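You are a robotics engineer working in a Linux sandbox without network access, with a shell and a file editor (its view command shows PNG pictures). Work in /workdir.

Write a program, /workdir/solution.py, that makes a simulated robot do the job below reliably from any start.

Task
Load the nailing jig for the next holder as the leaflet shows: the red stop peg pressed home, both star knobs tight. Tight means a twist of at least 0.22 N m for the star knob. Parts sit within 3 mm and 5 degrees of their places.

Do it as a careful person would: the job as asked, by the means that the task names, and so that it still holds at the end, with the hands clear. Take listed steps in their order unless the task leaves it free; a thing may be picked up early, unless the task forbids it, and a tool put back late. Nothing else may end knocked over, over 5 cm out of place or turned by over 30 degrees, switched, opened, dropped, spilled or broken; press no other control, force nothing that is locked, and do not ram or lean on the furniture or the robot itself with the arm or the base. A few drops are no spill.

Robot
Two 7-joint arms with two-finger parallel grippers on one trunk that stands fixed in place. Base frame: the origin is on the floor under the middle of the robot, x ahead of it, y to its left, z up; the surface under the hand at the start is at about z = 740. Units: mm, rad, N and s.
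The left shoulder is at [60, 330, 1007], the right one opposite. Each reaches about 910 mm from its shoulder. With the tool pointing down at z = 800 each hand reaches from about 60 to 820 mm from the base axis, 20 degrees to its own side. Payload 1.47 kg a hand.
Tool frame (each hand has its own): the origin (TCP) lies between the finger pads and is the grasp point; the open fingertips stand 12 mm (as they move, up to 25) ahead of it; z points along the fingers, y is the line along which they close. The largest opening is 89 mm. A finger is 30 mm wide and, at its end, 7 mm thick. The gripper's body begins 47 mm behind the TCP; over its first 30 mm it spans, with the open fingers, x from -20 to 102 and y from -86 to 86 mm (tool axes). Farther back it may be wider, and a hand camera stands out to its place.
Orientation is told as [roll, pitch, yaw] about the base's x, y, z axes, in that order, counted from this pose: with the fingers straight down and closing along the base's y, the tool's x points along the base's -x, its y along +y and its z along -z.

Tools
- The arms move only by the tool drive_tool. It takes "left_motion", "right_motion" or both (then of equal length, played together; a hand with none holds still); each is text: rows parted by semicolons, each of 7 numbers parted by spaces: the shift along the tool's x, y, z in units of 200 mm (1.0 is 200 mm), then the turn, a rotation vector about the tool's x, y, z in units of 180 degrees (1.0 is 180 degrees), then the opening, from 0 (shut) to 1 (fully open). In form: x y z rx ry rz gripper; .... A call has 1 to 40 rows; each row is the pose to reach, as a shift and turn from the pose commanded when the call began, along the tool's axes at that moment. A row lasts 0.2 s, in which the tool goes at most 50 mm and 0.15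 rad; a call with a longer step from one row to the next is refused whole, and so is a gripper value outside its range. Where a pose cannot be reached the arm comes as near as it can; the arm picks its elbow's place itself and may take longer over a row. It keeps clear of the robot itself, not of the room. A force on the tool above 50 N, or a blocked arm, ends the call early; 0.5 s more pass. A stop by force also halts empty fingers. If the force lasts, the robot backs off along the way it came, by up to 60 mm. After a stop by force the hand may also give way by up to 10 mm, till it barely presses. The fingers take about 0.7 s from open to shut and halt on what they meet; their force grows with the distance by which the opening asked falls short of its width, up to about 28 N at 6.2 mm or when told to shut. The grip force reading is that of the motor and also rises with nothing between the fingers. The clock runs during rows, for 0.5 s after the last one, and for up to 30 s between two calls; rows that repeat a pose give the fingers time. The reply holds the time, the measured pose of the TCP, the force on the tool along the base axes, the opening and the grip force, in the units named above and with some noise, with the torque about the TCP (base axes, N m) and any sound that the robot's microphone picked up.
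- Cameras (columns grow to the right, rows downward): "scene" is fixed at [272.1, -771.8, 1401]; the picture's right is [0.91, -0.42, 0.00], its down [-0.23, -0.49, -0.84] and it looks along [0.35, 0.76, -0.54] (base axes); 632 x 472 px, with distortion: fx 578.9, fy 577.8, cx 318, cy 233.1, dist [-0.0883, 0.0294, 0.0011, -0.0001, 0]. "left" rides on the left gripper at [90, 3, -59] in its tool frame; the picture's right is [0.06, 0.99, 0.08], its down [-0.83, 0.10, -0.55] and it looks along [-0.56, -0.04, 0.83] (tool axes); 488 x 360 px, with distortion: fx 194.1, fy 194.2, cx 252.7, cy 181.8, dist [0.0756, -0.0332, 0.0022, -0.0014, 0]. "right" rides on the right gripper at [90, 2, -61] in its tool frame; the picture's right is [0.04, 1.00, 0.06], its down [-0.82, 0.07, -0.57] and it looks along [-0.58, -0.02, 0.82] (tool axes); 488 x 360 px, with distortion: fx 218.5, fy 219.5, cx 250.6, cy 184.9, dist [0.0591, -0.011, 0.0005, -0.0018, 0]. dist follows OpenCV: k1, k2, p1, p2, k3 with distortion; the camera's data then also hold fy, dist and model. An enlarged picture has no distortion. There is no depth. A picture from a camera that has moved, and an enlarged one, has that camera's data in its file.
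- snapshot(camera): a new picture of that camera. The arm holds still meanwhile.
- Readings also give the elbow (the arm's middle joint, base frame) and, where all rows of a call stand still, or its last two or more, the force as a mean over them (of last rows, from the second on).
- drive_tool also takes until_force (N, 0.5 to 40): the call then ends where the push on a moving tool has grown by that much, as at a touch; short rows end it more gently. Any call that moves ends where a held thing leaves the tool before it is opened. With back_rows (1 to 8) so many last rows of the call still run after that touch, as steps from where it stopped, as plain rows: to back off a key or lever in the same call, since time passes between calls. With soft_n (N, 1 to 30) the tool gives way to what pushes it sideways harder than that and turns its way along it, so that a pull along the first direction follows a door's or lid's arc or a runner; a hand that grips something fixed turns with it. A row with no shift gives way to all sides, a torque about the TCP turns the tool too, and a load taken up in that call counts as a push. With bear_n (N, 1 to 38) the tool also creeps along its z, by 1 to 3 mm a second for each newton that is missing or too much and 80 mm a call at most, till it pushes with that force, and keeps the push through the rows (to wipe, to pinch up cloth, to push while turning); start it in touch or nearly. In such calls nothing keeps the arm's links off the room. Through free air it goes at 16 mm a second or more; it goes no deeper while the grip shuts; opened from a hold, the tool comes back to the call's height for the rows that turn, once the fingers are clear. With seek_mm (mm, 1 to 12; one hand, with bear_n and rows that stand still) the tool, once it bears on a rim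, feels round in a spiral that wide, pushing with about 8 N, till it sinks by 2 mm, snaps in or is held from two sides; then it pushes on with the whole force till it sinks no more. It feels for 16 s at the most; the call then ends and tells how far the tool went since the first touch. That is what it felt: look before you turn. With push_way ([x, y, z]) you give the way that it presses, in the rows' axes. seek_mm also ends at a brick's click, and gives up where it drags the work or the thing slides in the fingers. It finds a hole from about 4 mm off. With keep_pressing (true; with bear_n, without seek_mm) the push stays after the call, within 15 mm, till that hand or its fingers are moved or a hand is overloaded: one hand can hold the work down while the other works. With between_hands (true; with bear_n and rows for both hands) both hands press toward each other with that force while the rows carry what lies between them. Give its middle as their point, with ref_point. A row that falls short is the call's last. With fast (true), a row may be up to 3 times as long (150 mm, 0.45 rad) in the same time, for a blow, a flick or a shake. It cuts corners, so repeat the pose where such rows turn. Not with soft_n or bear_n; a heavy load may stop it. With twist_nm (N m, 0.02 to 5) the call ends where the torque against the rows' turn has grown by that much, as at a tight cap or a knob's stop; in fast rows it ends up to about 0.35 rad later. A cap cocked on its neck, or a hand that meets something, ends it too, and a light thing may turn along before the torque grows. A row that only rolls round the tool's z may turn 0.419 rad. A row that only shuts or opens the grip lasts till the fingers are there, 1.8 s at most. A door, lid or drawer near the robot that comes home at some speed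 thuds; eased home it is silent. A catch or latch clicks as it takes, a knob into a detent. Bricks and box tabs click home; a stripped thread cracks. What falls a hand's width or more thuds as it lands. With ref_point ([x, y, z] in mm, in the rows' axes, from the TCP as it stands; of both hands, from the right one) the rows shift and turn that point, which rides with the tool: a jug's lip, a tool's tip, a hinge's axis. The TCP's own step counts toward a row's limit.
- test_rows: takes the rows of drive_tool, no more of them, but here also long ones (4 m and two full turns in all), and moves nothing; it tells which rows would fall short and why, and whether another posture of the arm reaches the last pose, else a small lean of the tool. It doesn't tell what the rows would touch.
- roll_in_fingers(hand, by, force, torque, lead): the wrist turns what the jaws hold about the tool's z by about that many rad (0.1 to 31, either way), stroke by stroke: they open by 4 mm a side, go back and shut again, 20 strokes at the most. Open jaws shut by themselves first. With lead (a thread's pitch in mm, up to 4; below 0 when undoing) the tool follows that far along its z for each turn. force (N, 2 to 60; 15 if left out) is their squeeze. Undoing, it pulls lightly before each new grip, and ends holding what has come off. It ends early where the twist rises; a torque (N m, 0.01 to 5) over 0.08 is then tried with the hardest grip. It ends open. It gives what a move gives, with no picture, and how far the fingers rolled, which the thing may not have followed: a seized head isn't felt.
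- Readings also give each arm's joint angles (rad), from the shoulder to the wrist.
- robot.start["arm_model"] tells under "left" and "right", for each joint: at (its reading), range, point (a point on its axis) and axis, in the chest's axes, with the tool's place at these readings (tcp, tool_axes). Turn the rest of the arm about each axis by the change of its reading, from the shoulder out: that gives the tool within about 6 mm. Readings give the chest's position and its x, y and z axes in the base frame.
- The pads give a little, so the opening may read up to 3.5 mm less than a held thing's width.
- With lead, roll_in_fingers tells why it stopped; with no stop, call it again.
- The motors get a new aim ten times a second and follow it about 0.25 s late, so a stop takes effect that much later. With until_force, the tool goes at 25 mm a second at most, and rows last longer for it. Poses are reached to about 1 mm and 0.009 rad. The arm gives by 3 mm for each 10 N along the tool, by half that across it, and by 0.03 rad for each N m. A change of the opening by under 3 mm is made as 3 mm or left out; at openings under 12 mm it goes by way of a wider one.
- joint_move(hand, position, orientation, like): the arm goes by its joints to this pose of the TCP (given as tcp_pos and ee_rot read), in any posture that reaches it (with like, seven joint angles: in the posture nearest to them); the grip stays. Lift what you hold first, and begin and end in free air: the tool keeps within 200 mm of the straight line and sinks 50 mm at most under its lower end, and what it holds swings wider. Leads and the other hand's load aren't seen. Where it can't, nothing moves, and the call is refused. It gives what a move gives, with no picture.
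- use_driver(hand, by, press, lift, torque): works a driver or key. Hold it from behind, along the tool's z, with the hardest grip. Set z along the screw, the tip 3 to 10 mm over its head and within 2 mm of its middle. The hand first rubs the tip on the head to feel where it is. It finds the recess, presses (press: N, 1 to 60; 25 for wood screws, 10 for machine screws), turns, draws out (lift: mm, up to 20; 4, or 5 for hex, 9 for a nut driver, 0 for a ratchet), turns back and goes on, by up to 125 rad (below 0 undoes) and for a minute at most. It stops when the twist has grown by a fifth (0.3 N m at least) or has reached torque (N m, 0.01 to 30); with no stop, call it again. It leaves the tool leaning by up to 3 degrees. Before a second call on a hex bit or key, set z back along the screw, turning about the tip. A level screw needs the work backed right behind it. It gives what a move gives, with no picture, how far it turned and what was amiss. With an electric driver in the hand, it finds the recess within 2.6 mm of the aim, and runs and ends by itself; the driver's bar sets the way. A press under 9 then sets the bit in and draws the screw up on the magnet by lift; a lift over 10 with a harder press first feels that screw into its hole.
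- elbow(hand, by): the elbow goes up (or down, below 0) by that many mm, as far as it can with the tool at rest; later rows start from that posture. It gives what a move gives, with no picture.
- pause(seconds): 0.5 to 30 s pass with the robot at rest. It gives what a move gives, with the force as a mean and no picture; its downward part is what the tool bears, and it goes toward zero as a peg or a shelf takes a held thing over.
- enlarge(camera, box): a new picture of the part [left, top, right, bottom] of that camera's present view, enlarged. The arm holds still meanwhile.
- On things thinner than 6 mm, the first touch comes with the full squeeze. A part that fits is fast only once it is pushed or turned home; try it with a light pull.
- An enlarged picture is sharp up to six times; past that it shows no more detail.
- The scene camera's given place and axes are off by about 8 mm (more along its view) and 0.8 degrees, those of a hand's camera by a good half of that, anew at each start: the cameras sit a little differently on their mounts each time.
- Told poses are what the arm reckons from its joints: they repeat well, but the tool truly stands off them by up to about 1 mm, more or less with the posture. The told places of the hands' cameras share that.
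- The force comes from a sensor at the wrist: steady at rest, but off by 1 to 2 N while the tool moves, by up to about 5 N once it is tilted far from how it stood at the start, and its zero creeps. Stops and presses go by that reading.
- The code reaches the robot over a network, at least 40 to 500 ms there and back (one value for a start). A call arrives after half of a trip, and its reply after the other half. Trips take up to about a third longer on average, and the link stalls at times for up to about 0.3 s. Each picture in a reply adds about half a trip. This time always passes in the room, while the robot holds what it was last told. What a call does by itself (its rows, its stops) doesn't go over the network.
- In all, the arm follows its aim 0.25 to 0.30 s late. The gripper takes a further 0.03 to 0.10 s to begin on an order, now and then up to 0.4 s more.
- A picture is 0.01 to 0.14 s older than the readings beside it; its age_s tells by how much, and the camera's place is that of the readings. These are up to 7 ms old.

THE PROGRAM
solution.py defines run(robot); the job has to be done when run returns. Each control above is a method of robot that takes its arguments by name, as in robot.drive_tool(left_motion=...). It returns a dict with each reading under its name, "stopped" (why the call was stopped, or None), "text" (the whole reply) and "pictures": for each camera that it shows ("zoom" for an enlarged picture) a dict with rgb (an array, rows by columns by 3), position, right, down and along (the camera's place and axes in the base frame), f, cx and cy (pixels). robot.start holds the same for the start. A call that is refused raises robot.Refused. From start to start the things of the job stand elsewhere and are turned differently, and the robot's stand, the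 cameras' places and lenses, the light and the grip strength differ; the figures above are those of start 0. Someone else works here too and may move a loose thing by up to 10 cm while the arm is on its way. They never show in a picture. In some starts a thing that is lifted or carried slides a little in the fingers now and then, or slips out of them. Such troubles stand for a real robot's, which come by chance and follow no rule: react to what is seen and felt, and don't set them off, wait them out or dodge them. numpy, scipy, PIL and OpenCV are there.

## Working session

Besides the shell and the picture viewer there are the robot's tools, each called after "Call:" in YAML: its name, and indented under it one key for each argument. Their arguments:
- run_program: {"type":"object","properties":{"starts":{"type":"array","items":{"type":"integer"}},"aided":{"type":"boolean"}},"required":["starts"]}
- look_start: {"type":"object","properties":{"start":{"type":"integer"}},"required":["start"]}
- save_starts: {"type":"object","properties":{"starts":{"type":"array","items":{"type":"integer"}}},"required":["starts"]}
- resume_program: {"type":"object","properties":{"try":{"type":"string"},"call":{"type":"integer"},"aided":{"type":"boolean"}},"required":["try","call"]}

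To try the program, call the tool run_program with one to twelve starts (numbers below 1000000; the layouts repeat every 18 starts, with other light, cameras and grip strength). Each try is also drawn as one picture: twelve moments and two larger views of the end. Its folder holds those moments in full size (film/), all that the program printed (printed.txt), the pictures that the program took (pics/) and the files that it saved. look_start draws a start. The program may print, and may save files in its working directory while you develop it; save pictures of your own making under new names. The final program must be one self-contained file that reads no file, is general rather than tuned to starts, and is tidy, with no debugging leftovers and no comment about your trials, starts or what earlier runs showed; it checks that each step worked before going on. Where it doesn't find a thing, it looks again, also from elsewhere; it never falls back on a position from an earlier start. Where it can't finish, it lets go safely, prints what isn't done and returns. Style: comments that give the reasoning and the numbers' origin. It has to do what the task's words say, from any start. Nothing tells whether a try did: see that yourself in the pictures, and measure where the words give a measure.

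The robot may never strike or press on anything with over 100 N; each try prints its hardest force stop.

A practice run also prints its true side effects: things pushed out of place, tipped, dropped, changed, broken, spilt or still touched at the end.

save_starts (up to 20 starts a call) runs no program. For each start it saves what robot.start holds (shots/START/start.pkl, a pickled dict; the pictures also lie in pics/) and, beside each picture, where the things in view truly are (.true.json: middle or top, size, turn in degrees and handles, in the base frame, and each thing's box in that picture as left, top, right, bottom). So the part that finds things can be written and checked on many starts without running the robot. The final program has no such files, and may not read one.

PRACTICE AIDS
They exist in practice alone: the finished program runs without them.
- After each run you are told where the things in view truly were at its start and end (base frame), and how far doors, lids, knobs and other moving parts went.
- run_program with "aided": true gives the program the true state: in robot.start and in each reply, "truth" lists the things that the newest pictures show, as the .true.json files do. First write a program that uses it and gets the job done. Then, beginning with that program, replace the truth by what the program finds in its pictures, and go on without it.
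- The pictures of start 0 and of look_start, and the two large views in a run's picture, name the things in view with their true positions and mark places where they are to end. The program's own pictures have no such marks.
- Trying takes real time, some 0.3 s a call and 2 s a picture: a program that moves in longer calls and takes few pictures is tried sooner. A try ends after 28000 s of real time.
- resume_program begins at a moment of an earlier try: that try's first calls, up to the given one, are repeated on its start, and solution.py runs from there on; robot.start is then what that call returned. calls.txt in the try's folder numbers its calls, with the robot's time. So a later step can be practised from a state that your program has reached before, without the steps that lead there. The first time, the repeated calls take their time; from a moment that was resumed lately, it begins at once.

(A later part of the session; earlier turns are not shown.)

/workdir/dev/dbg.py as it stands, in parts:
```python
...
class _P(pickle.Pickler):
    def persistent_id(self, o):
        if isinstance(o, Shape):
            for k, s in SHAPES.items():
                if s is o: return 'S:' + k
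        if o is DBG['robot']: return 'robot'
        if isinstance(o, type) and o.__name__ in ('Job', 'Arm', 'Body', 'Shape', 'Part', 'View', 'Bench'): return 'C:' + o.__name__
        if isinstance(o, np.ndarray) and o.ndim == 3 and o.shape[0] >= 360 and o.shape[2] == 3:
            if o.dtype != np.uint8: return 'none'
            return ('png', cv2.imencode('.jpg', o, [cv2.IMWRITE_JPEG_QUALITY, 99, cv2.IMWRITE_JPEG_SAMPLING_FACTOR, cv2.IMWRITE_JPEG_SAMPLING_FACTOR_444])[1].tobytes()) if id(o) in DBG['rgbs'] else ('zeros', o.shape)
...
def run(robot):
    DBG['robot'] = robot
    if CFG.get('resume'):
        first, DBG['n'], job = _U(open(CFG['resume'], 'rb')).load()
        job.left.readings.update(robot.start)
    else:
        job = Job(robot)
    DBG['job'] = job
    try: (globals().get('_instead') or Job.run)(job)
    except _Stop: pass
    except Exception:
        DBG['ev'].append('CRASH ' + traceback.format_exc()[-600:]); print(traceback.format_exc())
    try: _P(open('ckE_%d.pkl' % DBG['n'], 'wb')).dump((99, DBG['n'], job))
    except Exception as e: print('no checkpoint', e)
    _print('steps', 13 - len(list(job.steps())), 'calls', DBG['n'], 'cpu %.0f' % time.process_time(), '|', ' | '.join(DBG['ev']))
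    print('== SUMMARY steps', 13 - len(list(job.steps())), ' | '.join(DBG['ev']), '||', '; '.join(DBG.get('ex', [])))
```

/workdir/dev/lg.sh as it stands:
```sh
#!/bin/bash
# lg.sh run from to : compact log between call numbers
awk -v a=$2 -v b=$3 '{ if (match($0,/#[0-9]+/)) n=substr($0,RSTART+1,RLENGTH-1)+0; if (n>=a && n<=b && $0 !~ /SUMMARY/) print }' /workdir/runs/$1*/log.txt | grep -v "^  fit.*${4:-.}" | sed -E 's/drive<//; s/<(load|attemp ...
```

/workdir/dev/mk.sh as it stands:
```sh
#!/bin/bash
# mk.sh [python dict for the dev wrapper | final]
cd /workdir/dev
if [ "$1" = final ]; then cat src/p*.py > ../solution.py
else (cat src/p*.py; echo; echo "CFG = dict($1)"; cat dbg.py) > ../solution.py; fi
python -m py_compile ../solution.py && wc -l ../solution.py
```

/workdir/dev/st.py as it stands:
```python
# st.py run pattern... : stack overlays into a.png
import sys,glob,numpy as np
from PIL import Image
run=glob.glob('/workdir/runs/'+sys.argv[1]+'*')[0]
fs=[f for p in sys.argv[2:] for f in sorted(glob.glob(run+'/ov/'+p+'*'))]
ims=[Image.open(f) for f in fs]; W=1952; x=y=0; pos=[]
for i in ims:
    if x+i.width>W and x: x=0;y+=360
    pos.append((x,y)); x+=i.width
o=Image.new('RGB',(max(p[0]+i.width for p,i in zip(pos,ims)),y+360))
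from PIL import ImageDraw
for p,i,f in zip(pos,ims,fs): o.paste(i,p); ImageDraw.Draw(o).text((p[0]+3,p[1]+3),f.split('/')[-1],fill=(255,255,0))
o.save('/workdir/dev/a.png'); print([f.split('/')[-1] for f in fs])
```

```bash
        for part in reversed(PARTS):
            if part.name in self.seated and part.kind not in ("peg", "knob"):
                self.confirm(self.right, part)
                if part.kind in ("face", "guide"):
                    break

    def clear_jig(self, but):
        """Take off the jig what has fallen on it and is not yet due."""
        for body in [body for body in self.loose if body.stray and body.kind != but]:
            if np.all(np.abs(apply(inv(self.jig.pose), body.surface(4.0))[:, :2]) < (100, 70), axis=1).any():
                way = self.ways(self.waiting(body.kind)[0], body).roundabout(body.pose)[1]
                if way:
                    self.put_down(self.pick(way, body))

    def load(self, part):
        arm = next((arm for arm in self.arms if arm.load), None)
        if arm and arm.load.kind != part.kind:
            arm = self.put_down(arm)
        if arm is None:
            if self.shaken:
                self.stock(part.kind, len(self.waiting(part.kind)))
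                self.review()
            self.clear_jig(part.kind)
            arm = self.fetch(part)
        ways = self.ways(part)
        way = ways.placing(arm, arm.grip)
        if way is None:
            way = ways.passing(arm, arm.grip)[1]
            if way is None:
                self.put_down(arm)
                raise Trouble("as it was held it could not be seated")
            arm = self.hand_over(arm, way)
            way = ways.placing(arm, arm.grip)
        self.lower(part, way, ways)
        self.seated[part.name] = self.release(arm, way.opening)
        if part.kind != "knob":                        # that one was tried with a pull
            self.confirm(arm, part)

    # ---- fastening ----
    def upright_over(self, body, place, width, yaws):
        """The easier arm, and its tool pose with the fingertips at this place on the body."""
        options = [(arm, back(place @ turn(EZ, yaw) @ DOWN, tip_ahead(width)))
                   for arm in self.arms for yaw in yaws]
        room = self.room(body)
        for arm, tool in sorted(options, key=lambda option: strain(*option)):
            if arm.posture(raised(tool, 40)) is not None and room.let_by(arm, tool, width + 14):
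                return arm, tool
        raise Trouble("no hand can get at it")

    def press(self, part):
        """Press the peg home with the shut fingers; gripped, it would slide up between them."""
        top = raised(self.seat(part), PEG_TOP * self.scale)
        arm, tool = self.upright_over(self.seated[part.name], top, 0, range(0, 360, 15))
        self.visit(arm, raised(tool, 35))
        arm.open_to(0)
        arm.go(raised(tool, 14), 10, until_force=3)
        touched = arm.feel(raised(tool, -5), 3)
        # The arm gives way under the push, sideways too, which would cock the peg in its hole.
        # So the push grows in steps, and each one yields to the side force of the last. Push fits
        # take up to 35 N; the robot stops at 50 N.
        rest, moved, snapped = arm.rest_force(), np.zeros(3), False
        for _ in range(25 if touched else 0):
            push = arm.read("ft_force") - rest
            if (push[2] > 40 and (snapped or np.linalg.norm(push[:2]) < 3)) or (arm.tool - tool)[2, 3] < -5:
                break
            step = np.r_[0.2 * push[:2], -np.clip(0.5 * (43 - push[2]), 0, 3.5)]
            reply = arm.drive([shift(*step) @ arm.aim] * 3)
            moved += step
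            snapped = snapped or "snap" in reply["text"]
            if reply["stopped"]:
                break
        arm.go(shift(*-moved) @ arm.aim, 8)
        arm.go(raised(tool, 40))
        arm.open_to(60)
        found = self.examine(arm, part)
        # Unpressed it stands 5 mm proud. Where the pictures don't show it, the sound has to do.
        if not (found[0][2] < 1.5 + snapped if found else snapped):
            self.confirm(arm, part)
            raise Trouble("it has not gone home")
        self.fastened.append(part.name)

    def engage(self, arm):
        """Start the knob on its stud under a light push, and try it with a light pull: the fingers
        must not open before the thread holds it."""
        start, knob = arm.aim, arm.aim @ arm.load.pose
        free = 165 + arm.sign * np.degrees(arm.read("joint angles")[6])      # what the wrist can still turn
        path = [knob @ turn(EZ, -yaw) @ inv(arm.load.pose) for yaw in np.arange(0, min(free, 300), 8)]
        arm.drive(path, bear_n=5)
        low = arm.tool
        arm.feel(raised(arm.aim, 9), 9, 1.0)
        if (arm.tool - low)[2, 3] < 3.5:
            arm.go(low, 5)
            return True
        arm.drive([raised(pose, 9) for pose in path[::-1] + [start]], until_force=9)
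        return False

    def tighten(self, part):
        """Run a knob down, if it isn't, until it withstands a twist."""
        knob, width = self.seated[part.name], 35.5 * self.scale
        place = shift(*self.seat(part)[:2, 3], knob.pose[2, 3] + 4) @ turn(EZ, yaw_of(knob.pose))
        arm, tool = self.upright_over(knob, place, width, range(0, 360, 60))
        self.visit(arm, raised(tool, 20))
        arm.open_to(width + 14)
        arm.go(raised(tool, 20), 10, until_force=4)
        arm.feel(tool, 4)
        # It takes about six turns, of which one call makes three. The twists asked for are over
        # the 0.22 N m of the task, as the wrist feels them only to some 0.03 N m.
        for rolls_left in reversed(range(6)):
            arm.open_to(0)
            gripped = abs(arm.opening - width) < 4
            twist = [arm.aim @ turn(EZ, 0.3 * k) for k in range(1, 25)]
            firm = gripped and "torque" in (arm.drive(twist, twist_nm=0.27)["stopped"] or "")
            if firm or not gripped or not rolls_left:
                break
            arm.call("roll_in_fingers", hand=arm.side, by=25.0, torque=0.32, lead=1.5 * self.scale)
            arm.aim = arm.tool
        arm.open_to(width + 14)
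        arm.go(raised(arm.aim, 40), 10)
        found = self.examine(arm, part)
        if not gripped and not found:
            self.forget(knob)
            knob.stray = True
        if not firm or (found and found[0][2] > 3):
            raise Trouble("it is not tight on the guide")
        self.fastened.append(part.name)

    # ---- the whole ----
    def steps(self):
        """What is still to do, in the leaflet's order: (name, action)."""
        if not self.begun:
            yield "find the jig", self.begin
        for part in PARTS:
            if part.name not in self.seated:
                yield "seat the " + part.name, partial(self.load, part)
            if part.kind == "peg" and part.name not in self.fastened:
                yield "press the stop peg home", partial(self.press, part)
            if part.kind == "knob" and part.name not in self.fastened:
                yield "tighten the " + part.name, partial(self.tighten, part)
        # The second knob may draw the guide down from under the first.
        if self.fastened.count(PARTS[-2].name) < 2:
            yield "try the %s again" % PARTS[-2].name, partial(self.tighten, PARTS[-2])

    def recover(self, let_go):
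        """Note what has fallen, back empty hands off, and if asked put down what is held."""
        self.left.call("pause", seconds=1.5)           # emptied fingers shut, what fell comes to rest
        for arm in self.arms:
            arm.aim = arm.tool
            if arm.load and arm.opening < 3:
                body = self.body(arm.load.kind, arm.tool @ arm.load.pose)
                arm.load, body.stray, self.shaken = None, True, True
                self.forget(body)
            if not arm.load and self.headroom(arm, arm.tool) < 100:
                arm.go(back(arm.aim, 50), 15, until_force=10)
        for arm in self.arms:
            if arm.load and let_go:
                self.put_down(arm)

    def attempt(self, name, action):
        try:
            action()
            return True
        except (Trouble, self.left.robot.Refused) as trouble:
            print("Could not %s: %s." % (name, trouble))
            return False

    def run(self):
        """A step gets six tries in a row; a part that fails twice as it is held is taken anew."""
        for _ in range(45):
            step = next(self.steps(), None)
            if step is None or self.failures == 6:
                break
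            self.failures = 0 if self.attempt(*step) else self.failures + 1
            if self.failures:
                self.attempt("get clear", partial(self.recover, self.failures % 2 == 0))
        for arm in self.arms:
            if arm.load:
                self.attempt("let go", partial(self.put_down, arm))
        for arm in self.arms:
            self.attempt("take the %s hand away" % arm.side, partial(self.park, arm))
        undone = [name for name, _ in self.steps()]
        print("Not done: %s." % "; ".join(undone) if undone else "The jig is loaded.")


def run(robot):
    Job(robot).run()
E
cat > e.py <<'E'
from ed import sub
sub('ed.py',"'6':'src/p6_job.py'","'6':'src/p6_bench.py','7':'src/p7_job.py'")
sub(3,'''def spread(mm, degrees):
    """How uncertain a pose is, along and about its own axes."""
    return np.r_[np.ones(3) * mm, np.radians(np.ones(3) * degrees)]


''','')
sub(1,'''def yaw_of(T):''','''def spread(mm, degrees):
    """How uncertain a pose is, along and about its own axes."""
    return np.r_[np.ones(3) * mm, np.radians(np.ones(3) * degrees)]


def differ(a, b, mm, degrees):
    return bool(np.any(np.abs(six_of(inv(a) @ b)) > spread(mm, degrees)))


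def yaw_of(T):''')
sub(4,'''        miss = six_of(inv(poses[-1]) @ self.tool)
        lost = reply["stopped"] or np.abs(miss / spread(2.5, 1.5)).max() > 1
        self.aim = self.tool if lost else poses[-1] @ step_of(0.25 * miss)
''','''        lost = reply["stopped"] or differ(poses[-1], self.tool, 2.5, 1.5)
        self.aim = self.tool if lost else poses[-1] @ step_of(0.25 * six_of(inv(poses[-1]) @ self.tool))
''')
sub(3,'cell=1.5, count=4):','cell=1.5, count=3):')
# dev wrapper
s=open('dbg.py').read()
a=s.index('_attempt = Job.attempt'); b=s.index("exec(CFG.get('extra'")
s=s[:a]+'''_attempt = Job.attempt
class _Stop(Exception): pass
_NAMES = ['find the jig', 'seat the core', 'seat the far side slat', 'seat the near side slat', 'seat the face slat', 'seat the stop peg', 'press the stop peg home', 'seat the nail guide', 'seat the left knob', 'tighten the left knob', 'seat the right knob', 'tighten the right knob', 'try the left knob again']
def _dattempt(self, name, step):
    if name in _NAMES:
        k = _NAMES.index(name)
        print('== step', k, name, 'call #%d' % DBG['n'], 'cpu %.0f' % time.process_time())
        DBG['rgbs'] = []
        try: _P(open('ck%d_%d.pkl' % (k, DBG['n']), 'wb')).dump((k, DBG['n'], self))
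        except Exception as e: print('no checkpoint', e)
        if k >= CFG.get('until', 99): raise _Stop
        DBG['step'] = k
    return _attempt(self, name, step)
Job.attempt = _dattempt
_examine = Job.examine
def _dexamine(self, arm, part):
    r = _examine(self, arm, part)
    print('  EXAMINE #%d' % DBG['n'], part.name, r and (r[0], '%.1f' % r[1]))
    DBG.setdefault('ex', []).append('%s %.2f/' % (part.name[:6], DBG['log'][-1][3]) + ('%.1f/%.1f' % (np.linalg.norm(r[0]), r[1]) if r else 'NONE'))
    return r
Job.examine = _dexamine
def _logway(name):
    f = getattr(Ways, name)
    def g(self, *a):
        t = time.process_time(); r = f(self, *a); w = r if name == 'placing' else r[1]
        if sys._getframe(1).f_code.co_name in ('fetch', 'load', 'clear_jig') or name in ('straight', 'roundabout'):
            print('  WAY', name, w and (w.arm.side, 'cost %.1f' % w.grip.cost, 'w %.1f op %.1f' % (w.grip.width, w.opening), 'tips', apply(w.grip.tool, [0, 0, tip_ahead(w.grip.width)]).round(1), 'tilt %.0f yaw %.0f' % (tilt_of(w.pose @ w.grip.tool), yaw_of(w.pose @ w.grip.tool @ DOWN))), 'cpu %.1f' % (time.process_time() - t))
        return r
    setattr(Ways, name, g)
for _n in ('straight', 'roundabout', 'placing', 'passing'): _logway(_n)
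_relief = relief
def relief(views, heights):
    os.makedirs('dump', exist_ok=True); DBG['rgbs'] = [id(v.rgb) for v in views]
    L = sys._getframe(1).f_locals
    _P(open('dump/%03d_relief_%s.pkl' % (DBG['n'], L['kind']), 'wb')).dump(dict(views=views, heights=heights, job=L['self'], kind=L['kind']))
    return _relief(views, heights)
'''+s[b:]
s=s.replace("len(job.done)","13 - len(list(job.steps()))")
s=s.replace("""    except Exception as e:
        print('   #%d REFUSED' % DBG['n'], name, kw.get('position'), e); raise""","""    except Exception as e:
        if isinstance(e, Trouble): DBG['ev'].append('#%d SLIP at %s' % (DBG['n'], self.tool[:3, 3].round()))
        print('   #%d RAISED' % DBG['n'], name, kw.get('position'), self.tool[:3, 3], e); raise""")
s=s.replace("""    who = sys._getframe(1).f_code.co_name
    if who not in ('find_resting', 'find_racked', 'calibrate', 'scour')""","""    who = sys._getframe(1).f_code.co_name
    if who == 'gauge': who = sys._getframe(2).f_code.co_name
    if who not in ('find_resting', 'find_racked', 'calibrate', 'scour')""")
s=s.replace("""    who = sys._getframe(1).f_code.co_name
    if who not in ('find_resting', '<listcomp>')""","""    if who not in ('find_resting', '<listcomp>')""")
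s=s.replace("        _draw(views, list(free), others, '%s_fit' % who)","        if who != 'gauge': _draw(views, list(free), others, '%s_fit' % who)")
open('dbg.py','w').write(s)
E
python e.py; sed -i 's/W=1464/W=1952/' st.py; ./mk.sh ""; python -m pyflakes ../solution.py 2>&1 | head
```

```text
1976 ../solution.py
python3.13: No module named pyflakes
```

Call:
run_program:
  starts: [2,4,0,5]

```text
start 2: the program ran to its end; ended at 97 s after 60 calls; force stops 0; side effects: jg core is still touched; picture: runs/017_start2/film.png
truly, at the start (base frame, mm): side slat middle [583.0, 296.0, 774.0], turned -87.0 degrees; side slat middle [539.0, 294.0, 774.0], turned -87.0 degrees; tapered core middle [518.0, -234.0, 771.0], turned -81.0 degrees; face slat middle [628.0, 297.0, 791.0], turned -87.0 degrees; nail guide middle [727.0, -285.0, 756.0], turned -84.0 degrees; stop peg middle [482.0, 123.0, 799.0], turned -17.0 degrees; star knob middle [482.0, -19.0, 751.0], turned -91.0 degrees; star knob middle [604.0, -230.0, 751.0], turned -105.0 degrees; peg block middle [482.0, 123.0, 753.0], turned -126.0 degrees; slat stand middle [583.0, 295.0, 754.0], turned -87.0 degrees
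truly, at the end (base frame, mm): side slat middle [583.0, 296.0, 774.0], turned -87.0 degrees; side slat middle [539.0, 294.0, 774.0], turned -87.0 degrees; tapered core middle [658.0, 11.0, 908.0], turned -89.0 degrees; face slat middle [628.0, 297.0, 791.0], turned -87.0 degrees; nail guide middle [727.0, -285.0, 756.0], turned -84.0 degrees; stop peg middle [482.0, 123.0, 799.0], turned -17.0 degrees; star knob middle [482.0, -19.0, 751.0], turned -91.0 degrees; star knob middle [604.0, -230.0, 751.0], turned -105.0 degrees; peg block middle [482.0, 123.0, 753.0], turned -126.0 degrees; leaflet middle [934.0, 7.0, 885.0], turned -88.0 degrees; slat stand middle [583.0, 295.0, 754.0], turned -87.0 degrees
steps 1 calls 60 cpu 10 | CRASH 49, in gauge
    return choose(views, body, [body.pose] + scan(views, body, moves, others), uncertain, others)
  File "solution.py", line 1890, in choose
    _P(open('dump/%03d_%s_%s.pkl' % (DBG['n'], who, _kind(body)), 'wb')).dump(dict(views=views, body=body, poses=poses, uncertain=uncertain, others=list(others), a=a, k=k))
    ~~~~~~~~~~~~~~~~~~~~~~~~~~~~~~~~~~~~~~~~~~~~~~~~~~~~~~~~~~~~~~~~~~~~~~~~~^^^^^^^^^^^^^^^^^^^^^^^^^^^^^^^^^^^^^^^^^^^^^^^^^^^^^^^^^^^^^^^^^^^^^^^^^^^^^^^^^^^^^^^^^^^^^^^
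_pickle.PicklingError: Can't pickle <class '<run_path>.Grip'>: import of module '<run_path>' failed
 | #60 Traceback (most recent call last):
  File "solution.py", line 1969, in run
    try: (globals().get('_instead') | #60 no checkpoint Can't pickle <class '<run_path>.Grip'>: import of module '<run_path>' failed

start 4: the program ran to its end; ended at 102 s after 62 calls; force stops 0; side effects: jg core is still touched; picture: runs/017_start4/film.png
truly, at the start (base frame, mm): side slat middle [673.0, 186.0, 771.0], turned -96.0 degrees; side slat middle [717.0, 180.0, 771.0], turned 84.0 degrees; tapered core middle [517.0, -302.0, 768.0], turned -135.0 degrees; face slat middle [628.0, 191.0, 788.0], turned 84.0 degrees; nail guide middle [709.0, -330.0, 753.0], turned -115.0 degrees; stop peg middle [532.0, 121.0, 796.0], turned 51.0 degrees; star knob middle [492.0, -40.0, 748.0], turned -114.0 degrees; star knob middle [514.0, -137.0, 748.0], turned -91.0 degrees; peg block middle [532.0, 121.0, 750.0], turned -124.0 degrees
truly, at the end (base frame, mm): side slat middle [673.0, 186.0, 771.0], turned -96.0 degrees; side slat middle [717.0, 180.0, 771.0], turned 84.0 degrees; tapered core middle [676.0, -67.0, 903.0], turned -97.0 degrees; face slat middle [628.0, 191.0, 788.0], turned 84.0 degrees; nail guide middle [709.0, -330.0, 753.0], turned -115.0 degrees; stop peg middle [532.0, 121.0, 796.0], turned 51.0 degrees; star knob middle [492.0, -40.0, 748.0], turned -114.0 degrees; star knob middle [514.0, -137.0, 748.0], turned -91.0 degrees; leaflet middle [945.0, -152.0, 863.0], turned -104.0 degrees; peg block middle [532.0, 121.0, 750.0], turned -124.0 degrees; slat stand middle [673.0, 185.0, 751.0], turned -96.0 degrees
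steps 1 calls 62 cpu 10 | CRASH 49, in gauge
    return choose(views, body, [body.pose] + scan(views, body, moves, others), uncertain, others)
  File "solution.py", line 1890, in choose
    _P(open('dump/%03d_%s_%s.pkl' % (DBG['n'], who, _kind(body)), 'wb')).dump(dict(views=views, body=body, poses=poses, uncertain=uncertain, others=list(others), a=a, k=k))
    ~~~~~~~~~~~~~~~~~~~~~~~~~~~~~~~~~~~~~~~~~~~~~~~~~~~~~~~~~~~~~~~~~~~~~~~~~^^^^^^^^^^^^^^^^^^^^^^^^^^^^^^^^^^^^^^^^^^^^^^^^^^^^^^^^^^^^^^^^^^^^^^^^^^^^^^^^^^^^^^^^^^^^^^^
_pickle.PicklingError: Can't pickle <class '<run_path>.Grip'>: import of module '<run_path>' failed
 | #62 Traceback (most recent call last):
  File "solution.py", line 1969, in run
    try: (globals().get('_instead') | #62 no checkpoint Can't pickle <class '<run_path>.Grip'>: import of module '<run_path>' failed

start 0: the program ran to its end; ended at 122 s after 60 calls; force stops 0; side effects: jg core is still touched; picture: runs/017_start0/film.png
truly, at the start (base frame, mm): side slat middle [616.0, 279.0, 772.0], turned -78.0 degrees; side slat middle [572.0, 270.0, 772.0], turned -78.0 degrees; tapered core middle [560.0, -251.0, 769.0], turned -83.0 degrees; face slat middle [661.0, 287.0, 790.0], turned -78.0 degrees; nail guide middle [689.0, -293.0, 754.0], turned -99.0 degrees; stop peg middle [476.0, 114.0, 797.0], turned 86.0 degrees; star knob middle [465.0, 6.0, 748.0], turned -91.0 degrees; star knob middle [467.0, -121.0, 748.0], turned -114.0 degrees; peg block middle [476.0, 114.0, 751.0], turned -60.0 degrees
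truly, at the end (base frame, mm): side slat middle [616.0, 279.0, 772.0], turned -78.0 degrees; side slat middle [572.0, 270.0, 772.0], turned -78.0 degrees; tapered core middle [653.0, -5.0, 904.0], turned -91.0 degrees; face slat middle [661.0, 287.0, 790.0], turned -78.0 degrees; nail guide middle [689.0, -293.0, 754.0], turned -99.0 degrees; stop peg middle [476.0, 114.0, 797.0], turned 86.0 degrees; star knob middle [465.0, 6.0, 748.0], turned -91.0 degrees; star knob middle [467.0, -121.0, 748.0], turned -114.0 degrees; leaflet middle [900.0, -39.0, 880.0], turned -96.0 degrees; peg block middle [476.0, 114.0, 751.0], turned -60.0 degrees; slat stand middle [616.0, 278.0, 752.0], turned -78.0 degrees
steps 1 calls 60 cpu 10 | CRASH 49, in gauge
    return choose(views, body, [body.pose] + scan(views, body, moves, others), uncertain, others)
  File "solution.py", line 1890, in choose
    _P(open('dump/%03d_%s_%s.pkl' % (DBG['n'], who, _kind(body)), 'wb')).dump(dict(views=views, body=body, poses=poses, uncertain=uncertain, others=list(others), a=a, k=k))
    ~~~~~~~~~~~~~~~~~~~~~~~~~~~~~~~~~~~~~~~~~~~~~~~~~~~~~~~~~~~~~~~~~~~~~~~~~^^^^^^^^^^^^^^^^^^^^^^^^^^^^^^^^^^^^^^^^^^^^^^^^^^^^^^^^^^^^^^^^^^^^^^^^^^^^^^^^^^^^^^^^^^^^^^^
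_pickle.PicklingError: Can't pickle <class '<run_path>.Grip'>: import of module '<run_path>' failed
 | #60 Traceback (most recent call last):
  File "solution.py", line 1969, in run
    try: (globals().get('_instead') | #60 no checkpoint Can't pickle <class '<run_path>.Grip'>: import of module '<run_path>' failed

start 5: the program ran to its end; ended at 105 s after 60 calls; force stops 0; side effects: jg core is still touched; picture: runs/017_start5/film.png
truly, at the start (base frame, mm): side slat middle [701.0, 236.0, 771.0], turned -91.0 degrees; side slat middle [614.0, 238.0, 771.0], turned -91.0 degrees; tapered core middle [582.0, -315.0, 769.0], turned -107.0 degrees; face slat middle [657.0, 236.0, 788.0], turned -91.0 degrees; nail guide middle [720.0, -287.0, 754.0], turned -79.0 degrees; stop peg middle [486.0, 107.0, 796.0], turned 165.0 degrees; star knob middle [496.0, -23.0, 749.0], turned -81.0 degrees; star knob middle [479.0, -117.0, 749.0], turned -70.0 degrees; peg block middle [486.0, 107.0, 751.0], turned -126.0 degrees; slat stand middle [657.0, 236.0, 752.0], turned -91.0 degrees
truly, at the end (base frame, mm): side slat middle [701.0, 236.0, 771.0], turned -91.0 degrees; side slat middle [614.0, 238.0, 771.0], turned -91.0 degrees; tapered core middle [664.0, -22.0, 897.0], turned -93.0 degrees; face slat middle [657.0, 236.0, 788.0], turned -91.0 degrees; nail guide middle [720.0, -287.0, 754.0], turned -79.0 degrees; stop peg middle [486.0, 107.0, 796.0], turned 165.0 degrees; star knob middle [496.0, -23.0, 749.0], turned -81.0 degrees; star knob middle [479.0, -117.0, 749.0], turned -70.0 degrees; peg block middle [486.0, 107.0, 751.0], turned -126.0 degrees; leaflet middle [939.0, 56.0, 873.0], turned -89.0 degrees; slat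 stand middle [657.0, 236.0, 752.0], turned -91.0 degrees
steps 1 calls 60 cpu 10 | CRASH 49, in gauge
    return choose(views, body, [body.pose] + scan(views, body, moves, others), uncertain, others)
  File "solution.py", line 1890, in choose
    _P(open('dump/%03d_%s_%s.pkl' % (DBG['n'], who, _kind(body)), 'wb')).dump(dict(views=views, body=body, poses=poses, uncertain=uncertain, others=list(others), a=a, k=k))
    ~~~~~~~~~~~~~~~~~~~~~~~~~~~~~~~~~~~~~~~~~~~~~~~~~~~~~~~~~~~~~~~~~~~~~~~~~^^^^^^^^^^^^^^^^^^^^^^^^^^^^^^^^^^^^^^^^^^^^^^^^^^^^^^^^^^^^^^^^^^^^^^^^^^^^^^^^^^^^^^^^^^^^^^^
_pickle.PicklingError: Can't pickle <class '<run_path>.Grip'>: import of module '<run_path>' failed
 | #60 Traceback (most recent call last):
  File "solution.py", line 1969, in run
    try: (globals().get('_instead') | #60 no checkpoint Can't pickle <class '<run_path>.Grip'>: import of module '<run_path>' failed
```

```bash
cd /workdir/dev; sed -i "s/'Part', 'View', 'Bench')/'Part', 'View', 'Bench', 'Grip', 'Way')/" dbg.py; sed -i "s/traceback.format_exc()\[-600:\]); print(traceback.format_exc())/traceback.format_exc()[-200:]); print('==', traceback.format_exc())/" dbg.py; ./mk.sh ""
```

```text
1976 ../solution.py
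```

Call:
run_program:
  starts: [4]

```text
start 4: the program ran to its end; ended at 946 s after 427 calls; force stops 0; side effects: none; picture: runs/018_start4/film.png
truly, at the start (base frame, mm): side slat middle [673.0, 186.0, 771.0], turned -96.0 degrees; side slat middle [717.0, 180.0, 771.0], turned 84.0 degrees; tapered core middle [517.0, -302.0, 768.0], turned -135.0 degrees; face slat middle [628.0, 191.0, 788.0], turned 84.0 degrees; nail guide middle [709.0, -330.0, 753.0], turned -115.0 degrees; stop peg middle [532.0, 121.0, 796.0], turned 51.0 degrees; star knob middle [492.0, -40.0, 748.0], turned -114.0 degrees; star knob middle [514.0, -137.0, 748.0], turned -91.0 degrees; peg block middle [532.0, 121.0, 750.0], turned -124.0 degrees
truly, at the end (base frame, mm): side slat middle [713.0, -71.0, 798.0], turned -101.0 degrees; side slat middle [638.0, -62.0, 798.0], turned -92.0 degrees; tapered core middle [676.0, -67.0, 786.0], turned -96.0 degrees; face slat middle [675.0, -66.0, 834.0], turned -96.0 degrees; nail guide middle [675.0, -66.0, 852.0], turned -96.0 degrees; stop peg middle [614.0, -61.0, 792.0], turned 40.0 degrees; star knob middle [684.0, 4.0, 852.0], turned -50.0 degrees; star knob middle [667.0, -139.0, 852.0], turned -65.0 degrees; peg block middle [532.0, 121.0, 750.0], turned -124.0 degrees; slat stand middle [673.0, 186.0, 751.0], turned -96.0 degrees
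steps 13 calls 427 cpu 114 | #99 Could not seat the far side slat: the fingers met something. | #427 The jig is loaded.
```

```bash
cd /workdir/dev; tail -1 ../runs/018_start4/log.txt; ./lg.sh 018_start4 86 150 | grep -v "swing<\|go<travel"; grep "see .*\(measure\|examine\)\|WAY" ../runs/018_start4/log.txt | awk '{print $2,$3,$4,$5}' | tr '\n' ';'
```

```text
== SUMMARY steps 13 #99 Could not seat the far side slat: the fingers met something. | #427 The jig is loaded. || core 0.53/0.9/0.4; far si 0.56/1.2/0.8; near s 0.74/0.5/0.5; face s 0.59/1.1/0.5; stop p 0.62/5.8/0.5; stop p 0.62/0.4/0.3; nail g 0.72/0.9/0.2; left k 0.45/0.7/0.6; right  0.38/0.5/0.1; left k 0.50/0.8/0.2
 #86 t169 l open_to<take<pick [677.7 230.5 808.4] yaw -96.2 tilt 2.8 F [0.6 0.2 -0.2] op 7.6 
 #87 t172 l go<pick<fetch [677.8 231.3 848.9] yaw -96.1 tilt 3.4 F [0.6 0.3 -0.6] op 7.6 uf35 
 WAY placing None cpu 0.0
 WAY passing ('right', 'cost 0.0', 'w 7.5 op 31.5', 'tips', array([0.4, 5.7, 0.]), 'tilt 15 yaw 90') cpu 4.0
 #90 t180 l go<hand_over [539.7 54.7 941.7] yaw -90.2 tilt 14.8 F [0.5 0.2 -0.7] op 7.6 
 #91 t181 r open_to<hand_over [420.1 -259.7 1060.] yaw 44.9 tilt 0.2 F [0.2 -0.1 -0.1] op 31.6 
 see #94 sight side 0.46 at [540. 1.1 916.5] yaw -90.9 moved [-0.65 0.5 -0.55] [-0. -0.77 0.01] 
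 #95 t188 r go<take<hand_over [539.8 -14.2 981.1] yaw 89.1 tilt 15.0 F [-0.5 -0.5 -0.3] op 31.3 uf5 
 see #97 sight side 0.63 at [539.8 3.9 918.1] yaw -90.3 moved [-2.52 1.98 0.28] [0.2 0.57 0.18] 
 #98 t190 r go<take<hand_over [540.1 -9.1 976.7] yaw 89.6 tilt 15.0 F [-0.5 -0.4 -0.3] op 31.3 uf5 
 #99 t194 r feel<take<hand_over [540.1 -3.4 951.4] yaw 89.7 tilt 15.1 F [-0.4 -0.9 -0.4] op 31.3 uf5 r12 the force on the tool changed by as much as was asked (hand on the other arm); the commanded pose now lie
Could not seat the far side slat: the fingers met something.
 #100 t196 l recover<run [540.5 57. 939.1] yaw -89.9 tilt 15.4 F [1. 1. -1.] op 7.6 {'seconds': 1.5} 
 #101 t198 r go<recover [540. -16.1 1000.4] yaw 89.5 tilt 14.7 F [-0.2 -0.2 -0.3] op 31.3 uf10 
== step 2 seat the far side slat call #101 cpu 59
 WAY placing None cpu 0.0
 WAY passing ('right', 'cost 0.3', 'w 7.5 op 31.5', 'tips', array([0.4, 5.7, 0.]), 'tilt 15 yaw 90') cpu 3.9
 #105 t207 l go<hand_over [540.7 54.9 941.9] yaw -90.0 tilt 15.2 F [0.5 -0.1 -1.] op 7.6 
 #106 t208 r open_to<hand_over [419.9 -260.2 1059.7] yaw 45.0 tilt 0.1 F [0. -0.2 0.] op 31.3 
 see #109 sight side 0.69 at [539.9 3.2 915.7] yaw -90.3 moved [-2.98 -0.49 0.61] [0.34 -0.37 -1.45] 
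 #110 t215 r go<take<hand_over [539.8 -12.6 978.8] yaw 89.8 tilt 15.8 F [-0.5 -0.5 0.] op 31.3 uf5 
 see #112 sight side 0.59 at [539.8 3.3 916.3] yaw -90.2 moved [-0. 0.6 0.14] [0.12 0.07 0.11] 
 #113 t217 r go<take<hand_over [540. -11.4 975.1] yaw 89.8 tilt 15.8 F [-0.3 -0.4 0.] op 31.3 uf5 
 #114 t220 r feel<take<hand_over [540.5 -3.6 947.] yaw 89.8 tilt 16.3 F [-0.8 -2.8 2.2] op 31.3 uf5 
 #115 t222 r open_to<take<hand_over [540.3 -3.8 947.1] yaw 90.0 tilt 16.4 F [-1.2 -3. 2.2] op 7.6 
 #116 t223 l open_to<release<hand_over [540.2 55.7 940.8] yaw -90.1 tilt 15.1 F [1.4 3.1 -3.] op 21.6 
 #117 t225 l go<release<hand_over [539.9 64.7 980.5] yaw -90.1 tilt 14.8 F [0.7 0.3 -0.6] op 21.6 
 #118 t227 l go<hand_over [540.3 83.4 1047.9] yaw -90.1 tilt 14.8 F [0.6 0.3 -0.8] op 21.6 
 WAY placing ('right', 'cost 0.3', 'w 7.5 op 23.5', 'tips', array([0.4, 5.7, 0.]), 'tilt 20 yaw 79') cpu 0.1
 see #124 measure side 0.55 at [712.6 -71.6 910.8] yaw -101.3 moved [0.43 0.86 0.43] [0.35 -0.2 1.32] 
 #125 t237 r go<lower [710.7 -79.9 867.4] yaw 78.8 tilt 21.7 F [-0.6 -0.6 -0.2] op 7.6 uf5 
 see #129 measure side 0.47 at [712.3 -70.3 838.6] yaw -101.2 moved [-0.17 0.3 -0.48] [-0.76 0.15 0.2] 
 #130 t240 r go<lower [710.8 -81.1 867.1] yaw 79.2 tilt 21.9 F [-0.7 -0.3 -0.2] op 7.6 uf5 
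 #131 t247 r feel<lower [710.8 -81.4 831.] yaw 79.3 tilt 21.9 F [-1. -0.8 0.4] op 7.6 uf5 r28 TOUCH
 #132 t248 r open_to<release [710.8 -81.4 831.] yaw 79.2 tilt 21.9 F [-0.5 -0.2 -0.3] op 23.5 
 #133 t250 r go<release [707.8 -96.1 867.5] yaw 79.2 tilt 21.9 F [-0.7 -0.6 -0.8] op 23.5 
 see #137 examine side 0.56 at [713.2 -71.8 800.7] yaw -101.4 moved [0.1 -1.32 -0.41] [0.6 -0.19 -0.13] 
 EXAMINE #137 far side slat (array([0.72, 0.02, -0.9]), '0.8')
== step 3 seat the near side slat call #137 cpu 66
 WAY straight ('left', 'cost 0.0', 'w 7.5 op 31.5', 'tips', array([0.4, 5.7, 0.]), 'tilt 7 yaw 84') cpu 0.2
 #141 t262 l open_to<pick<fetch [720. 189. 898.6] yaw 83.8 tilt 7.2 F [0.7 0.4 -0.9] op 31.6 
 see #143 sight side 0.90 at [717.7 181.7 773.5] yaw 83.9 moved [0.82 1.38 -1.26] [0.07 0.23 0.01] 
 #144 t265 l go<take<pick [718.9 189.8 837.9] yaw 83.8 tilt 7.2 F [0.1 0.5 -0.4] op 31.6 uf5 
 see #146 sight side 0.89 at [717.7 182. 773.8] yaw 84.0 moved [0.27 0.32 -0.06] [0.06 0.03 0.26] 
 #147 t267 l go<take<pick [718.5 188.4 835.] yaw 83.8 tilt 6.8 F [-0.1 0. 0.1] op 31.6 uf5 
 #148 t270 l feel<take<pick [717.7 185.6 803.8] yaw 83.8 tilt 6.8 F [0.4 0.6 -0.2] op 31.6 uf5 
 #149 t271 l open_to<take<pick [718.7 185.9 804.1] yaw 84.3 tilt 6.8 F [0.6 0.4 -0.1] op 7.6 
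 #150 t274 l go<pick<fetch [718.1 185.9 844.1] yaw 84.3 tilt 6.8 F [0.3 0.2 -0.8] op 7.6 uf35 
 WAY placing ('left', 'cost 0.0', 'w 7.5 op 31.5', 'tips', array([0.4, 5.7, 0.]), 'tilt 0 yaw -92') cpu 0.1
straight ('right', 'cost 0.7',;placing ('right', 'cost 0.7',;#61 measure core 0.54;#66 measure core 0.50;#74 examine core 0.53;straight None cpu 7.8;straight None cpu 12.3;roundabout ('left', 'cost 1.9',;roundabout ('left', 'cost 1.2',;placing None cpu 0.0;passing ('right', 'cost 0.0',;placing None cpu 0.0;passing ('right', 'cost 0.3',;placing ('right', 'cost 0.3',;#124 measure side 0.55;#129 measure side 0.47;#137 examine side 0.56;straight ('left', 'cost 0.0',;placing ('left', 'cost 0.0',;#156 measure side 0.59;#161 measure side 0.58;#169 examine side 0.74;straight None cpu 0.0;roundabout ('left', 'cost 0.9',;placing None cpu 0.0;passing ('right', 'cost 2.1',;placing ('right', 'cost 2.1',;#204 measure face 0.56;#209 measure face 0.60;#217 examine face 0.59;straight ('right', 'cost 0.0',;placing ('right', 'cost 0.0',;#234 measure peg 0.72;#239 measure peg 0.62;#247 examine peg 0.62;#271 examine peg 0.62;straight ('right', 'cost 0.7',;placing ('right', 'cost 0.7',;#288 measure guide 0.58;#293 measure guide 0.62;#301 examine guide 0.72;straight ('left', 'cost 0.0',;straight ('left', 'cost 0.0',;placing ('left', 'cost 0.0',;#317 measure knob 0.48;#322 measure knob 0.43;#346 examine knob 0.45;straight ('right', 'cost 0.0',;placing ('right', 'cost 0.0',;#362 measure knob 0.45;#367 measure knob 0.38;#378 measure knob 0.42;#389 measure knob 0.45;#413 examine knob 0.38;#426 examine knob 0.50;
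```

```bash
cd /workdir/dev; ./lg.sh 018_start4 360 396; python st.py 018_start4 129_measure 137_examine 367_measure 217_examine
```

```text
 see #362 measure knob 0.45 at [667.9 -139. 873.1] yaw -36.6 moved [0.5 0.09 0.62] [0.23 2.9 -0.13] 
 #363 t711 r go<lower [666.6 -137.2 884.2] yaw -36.6 tilt 2.5 F [0.3 -0.7 -0.2] op 35.1 uf4 
 see #367 measure knob 0.38 at [668.2 -138.4 855.9] yaw -36.8 moved [0.47 0.02 -0.46] [0.2 0.07 -0.18] 
 #368 t714 r go<lower [665.6 -137.7 885.1] yaw -36.6 tilt 2.5 F [0.8 -0.5 -0.6] op 35.1 uf4 
 #369 t717 r feel<lower [666.1 -137.1 878.5] yaw -36.6 tilt 3.0 F [0.1 -0.7 0.3] op 35.1 uf4 r7 TOUCH
 #370 t725 r engage<lower [666.4 -140.6 878.5] yaw 35.6 tilt 2.8 F [-1.5 -1.2 5.7] op 35.1 {'bear_n': 5} 
 #371 t727 r feel<engage<lower [665.6 -139.7 883.5] yaw 35.7 tilt 2.7 F [0.1 -0.6 -0.4] op 35.1 uf9 
 #372 t735 r engage<lower [666.3 -137.3 887.2] yaw -36.7 tilt 3.0 F [0. -0.7 -0.4] op 35.1 uf9 
 #373 t736 r go<lower [666.1 -137.5 893.6] yaw -36.8 tilt 3.0 F [0.5 -0.7 -0.7] op 35.1 
 #374 t737 r go<lower [666.1 -137.1 884.8] yaw -36.7 tilt 3.0 F [0.3 -0.7 -0.4] op 35.1 uf4 
 see #378 measure knob 0.42 at [670.1 -140. 856.5] yaw -36.9 moved [2.75 0.18 -0.08] [0.04 -9.98 0.] 
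 #379 t742 r go<lower [667.5 -138.3 884.7] yaw -36.4 tilt 7.3 F [0.3 -0.9 -0.7] op 35.1 uf4 
 #380 t744 r feel<lower [668.3 -139. 878.4] yaw -36.3 tilt 7.3 F [0.7 -0.9 0.4] op 35.1 uf4 r8 TOUCH
 #381 t752 r engage<lower [667.4 -138.4 878.3] yaw 35.6 tilt 7.1 F [-0.1 -1.1 4.] op 35.1 {'bear_n': 5} 
 #382 t755 r feel<engage<lower [667.2 -138.4 884.3] yaw 35.5 tilt 7.2 F [0.7 -1.1 -0.4] op 35.1 uf9 
 #383 t763 r engage<lower [668.1 -139.2 886.7] yaw -36.3 tilt 7.4 F [0.2 -1.3 -0.6] op 35.1 uf9 
 #384 t764 r go<lower [667.8 -139.1 892.7] yaw -36.3 tilt 7.4 F [0.2 -1.1 -0.8] op 35.1 
 #385 t765 r go<lower [667.9 -138.5 884.8] yaw -36.3 tilt 6.9 F [0.2 -1.4 -0.7] op 35.1 uf4 
 see #389 measure knob 0.45 at [667.5 -137.9 856.8] yaw -36.4 moved [-0.71 0.01 0.75] [-0.04 -0.08 0.08] 
 #390 t768 r go<lower [669.4 -139.6 883.2] yaw -36.3 tilt 7.4 F [0.2 -1.1 -0.7] op 35.1 uf4 
 #391 t771 r feel<lower [669.1 -139.6 876.3] yaw -36.3 tilt 7.4 F [0.1 -1. 0.3] op 35.1 uf4 r9 TOUCH
 #392 t779 r engage<lower [668.6 -137.6 875.1] yaw 35.7 tilt 6.9 F [-2.1 -0.8 4.9] op 35.1 {'bear_n': 5} 
 #393 t782 r feel<engage<lower [668.6 -137.5 875.1] yaw 35.6 tilt 6.9 F [-0.3 0. -0.8] op 35.1 uf9 r10 TOUCH
 #394 t783 r go<engage<lower [668.6 -137.6 875.1] yaw 35.6 tilt 6.9 F [-1.3 0.9 -0.3] op 35.1 
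 #395 t784 r open_to<release [669.1 -138.6 875.3] yaw 35.6 tilt 6.9 F [0.2 -1.2 -0.2] op 58.9 
 #396 t786 r go<release [672.9 -135. 915.5] yaw 35.6 tilt 6.9 F [0.3 -1.1 -0.7] op 58.9 
== step 11 tighten the right knob call #396 cpu 111
['129_measure_side_34.jpg', '137_examine_side_35.jpg', '367_measure_knob_67.jpg', '217_examine_face_47.jpg']
```

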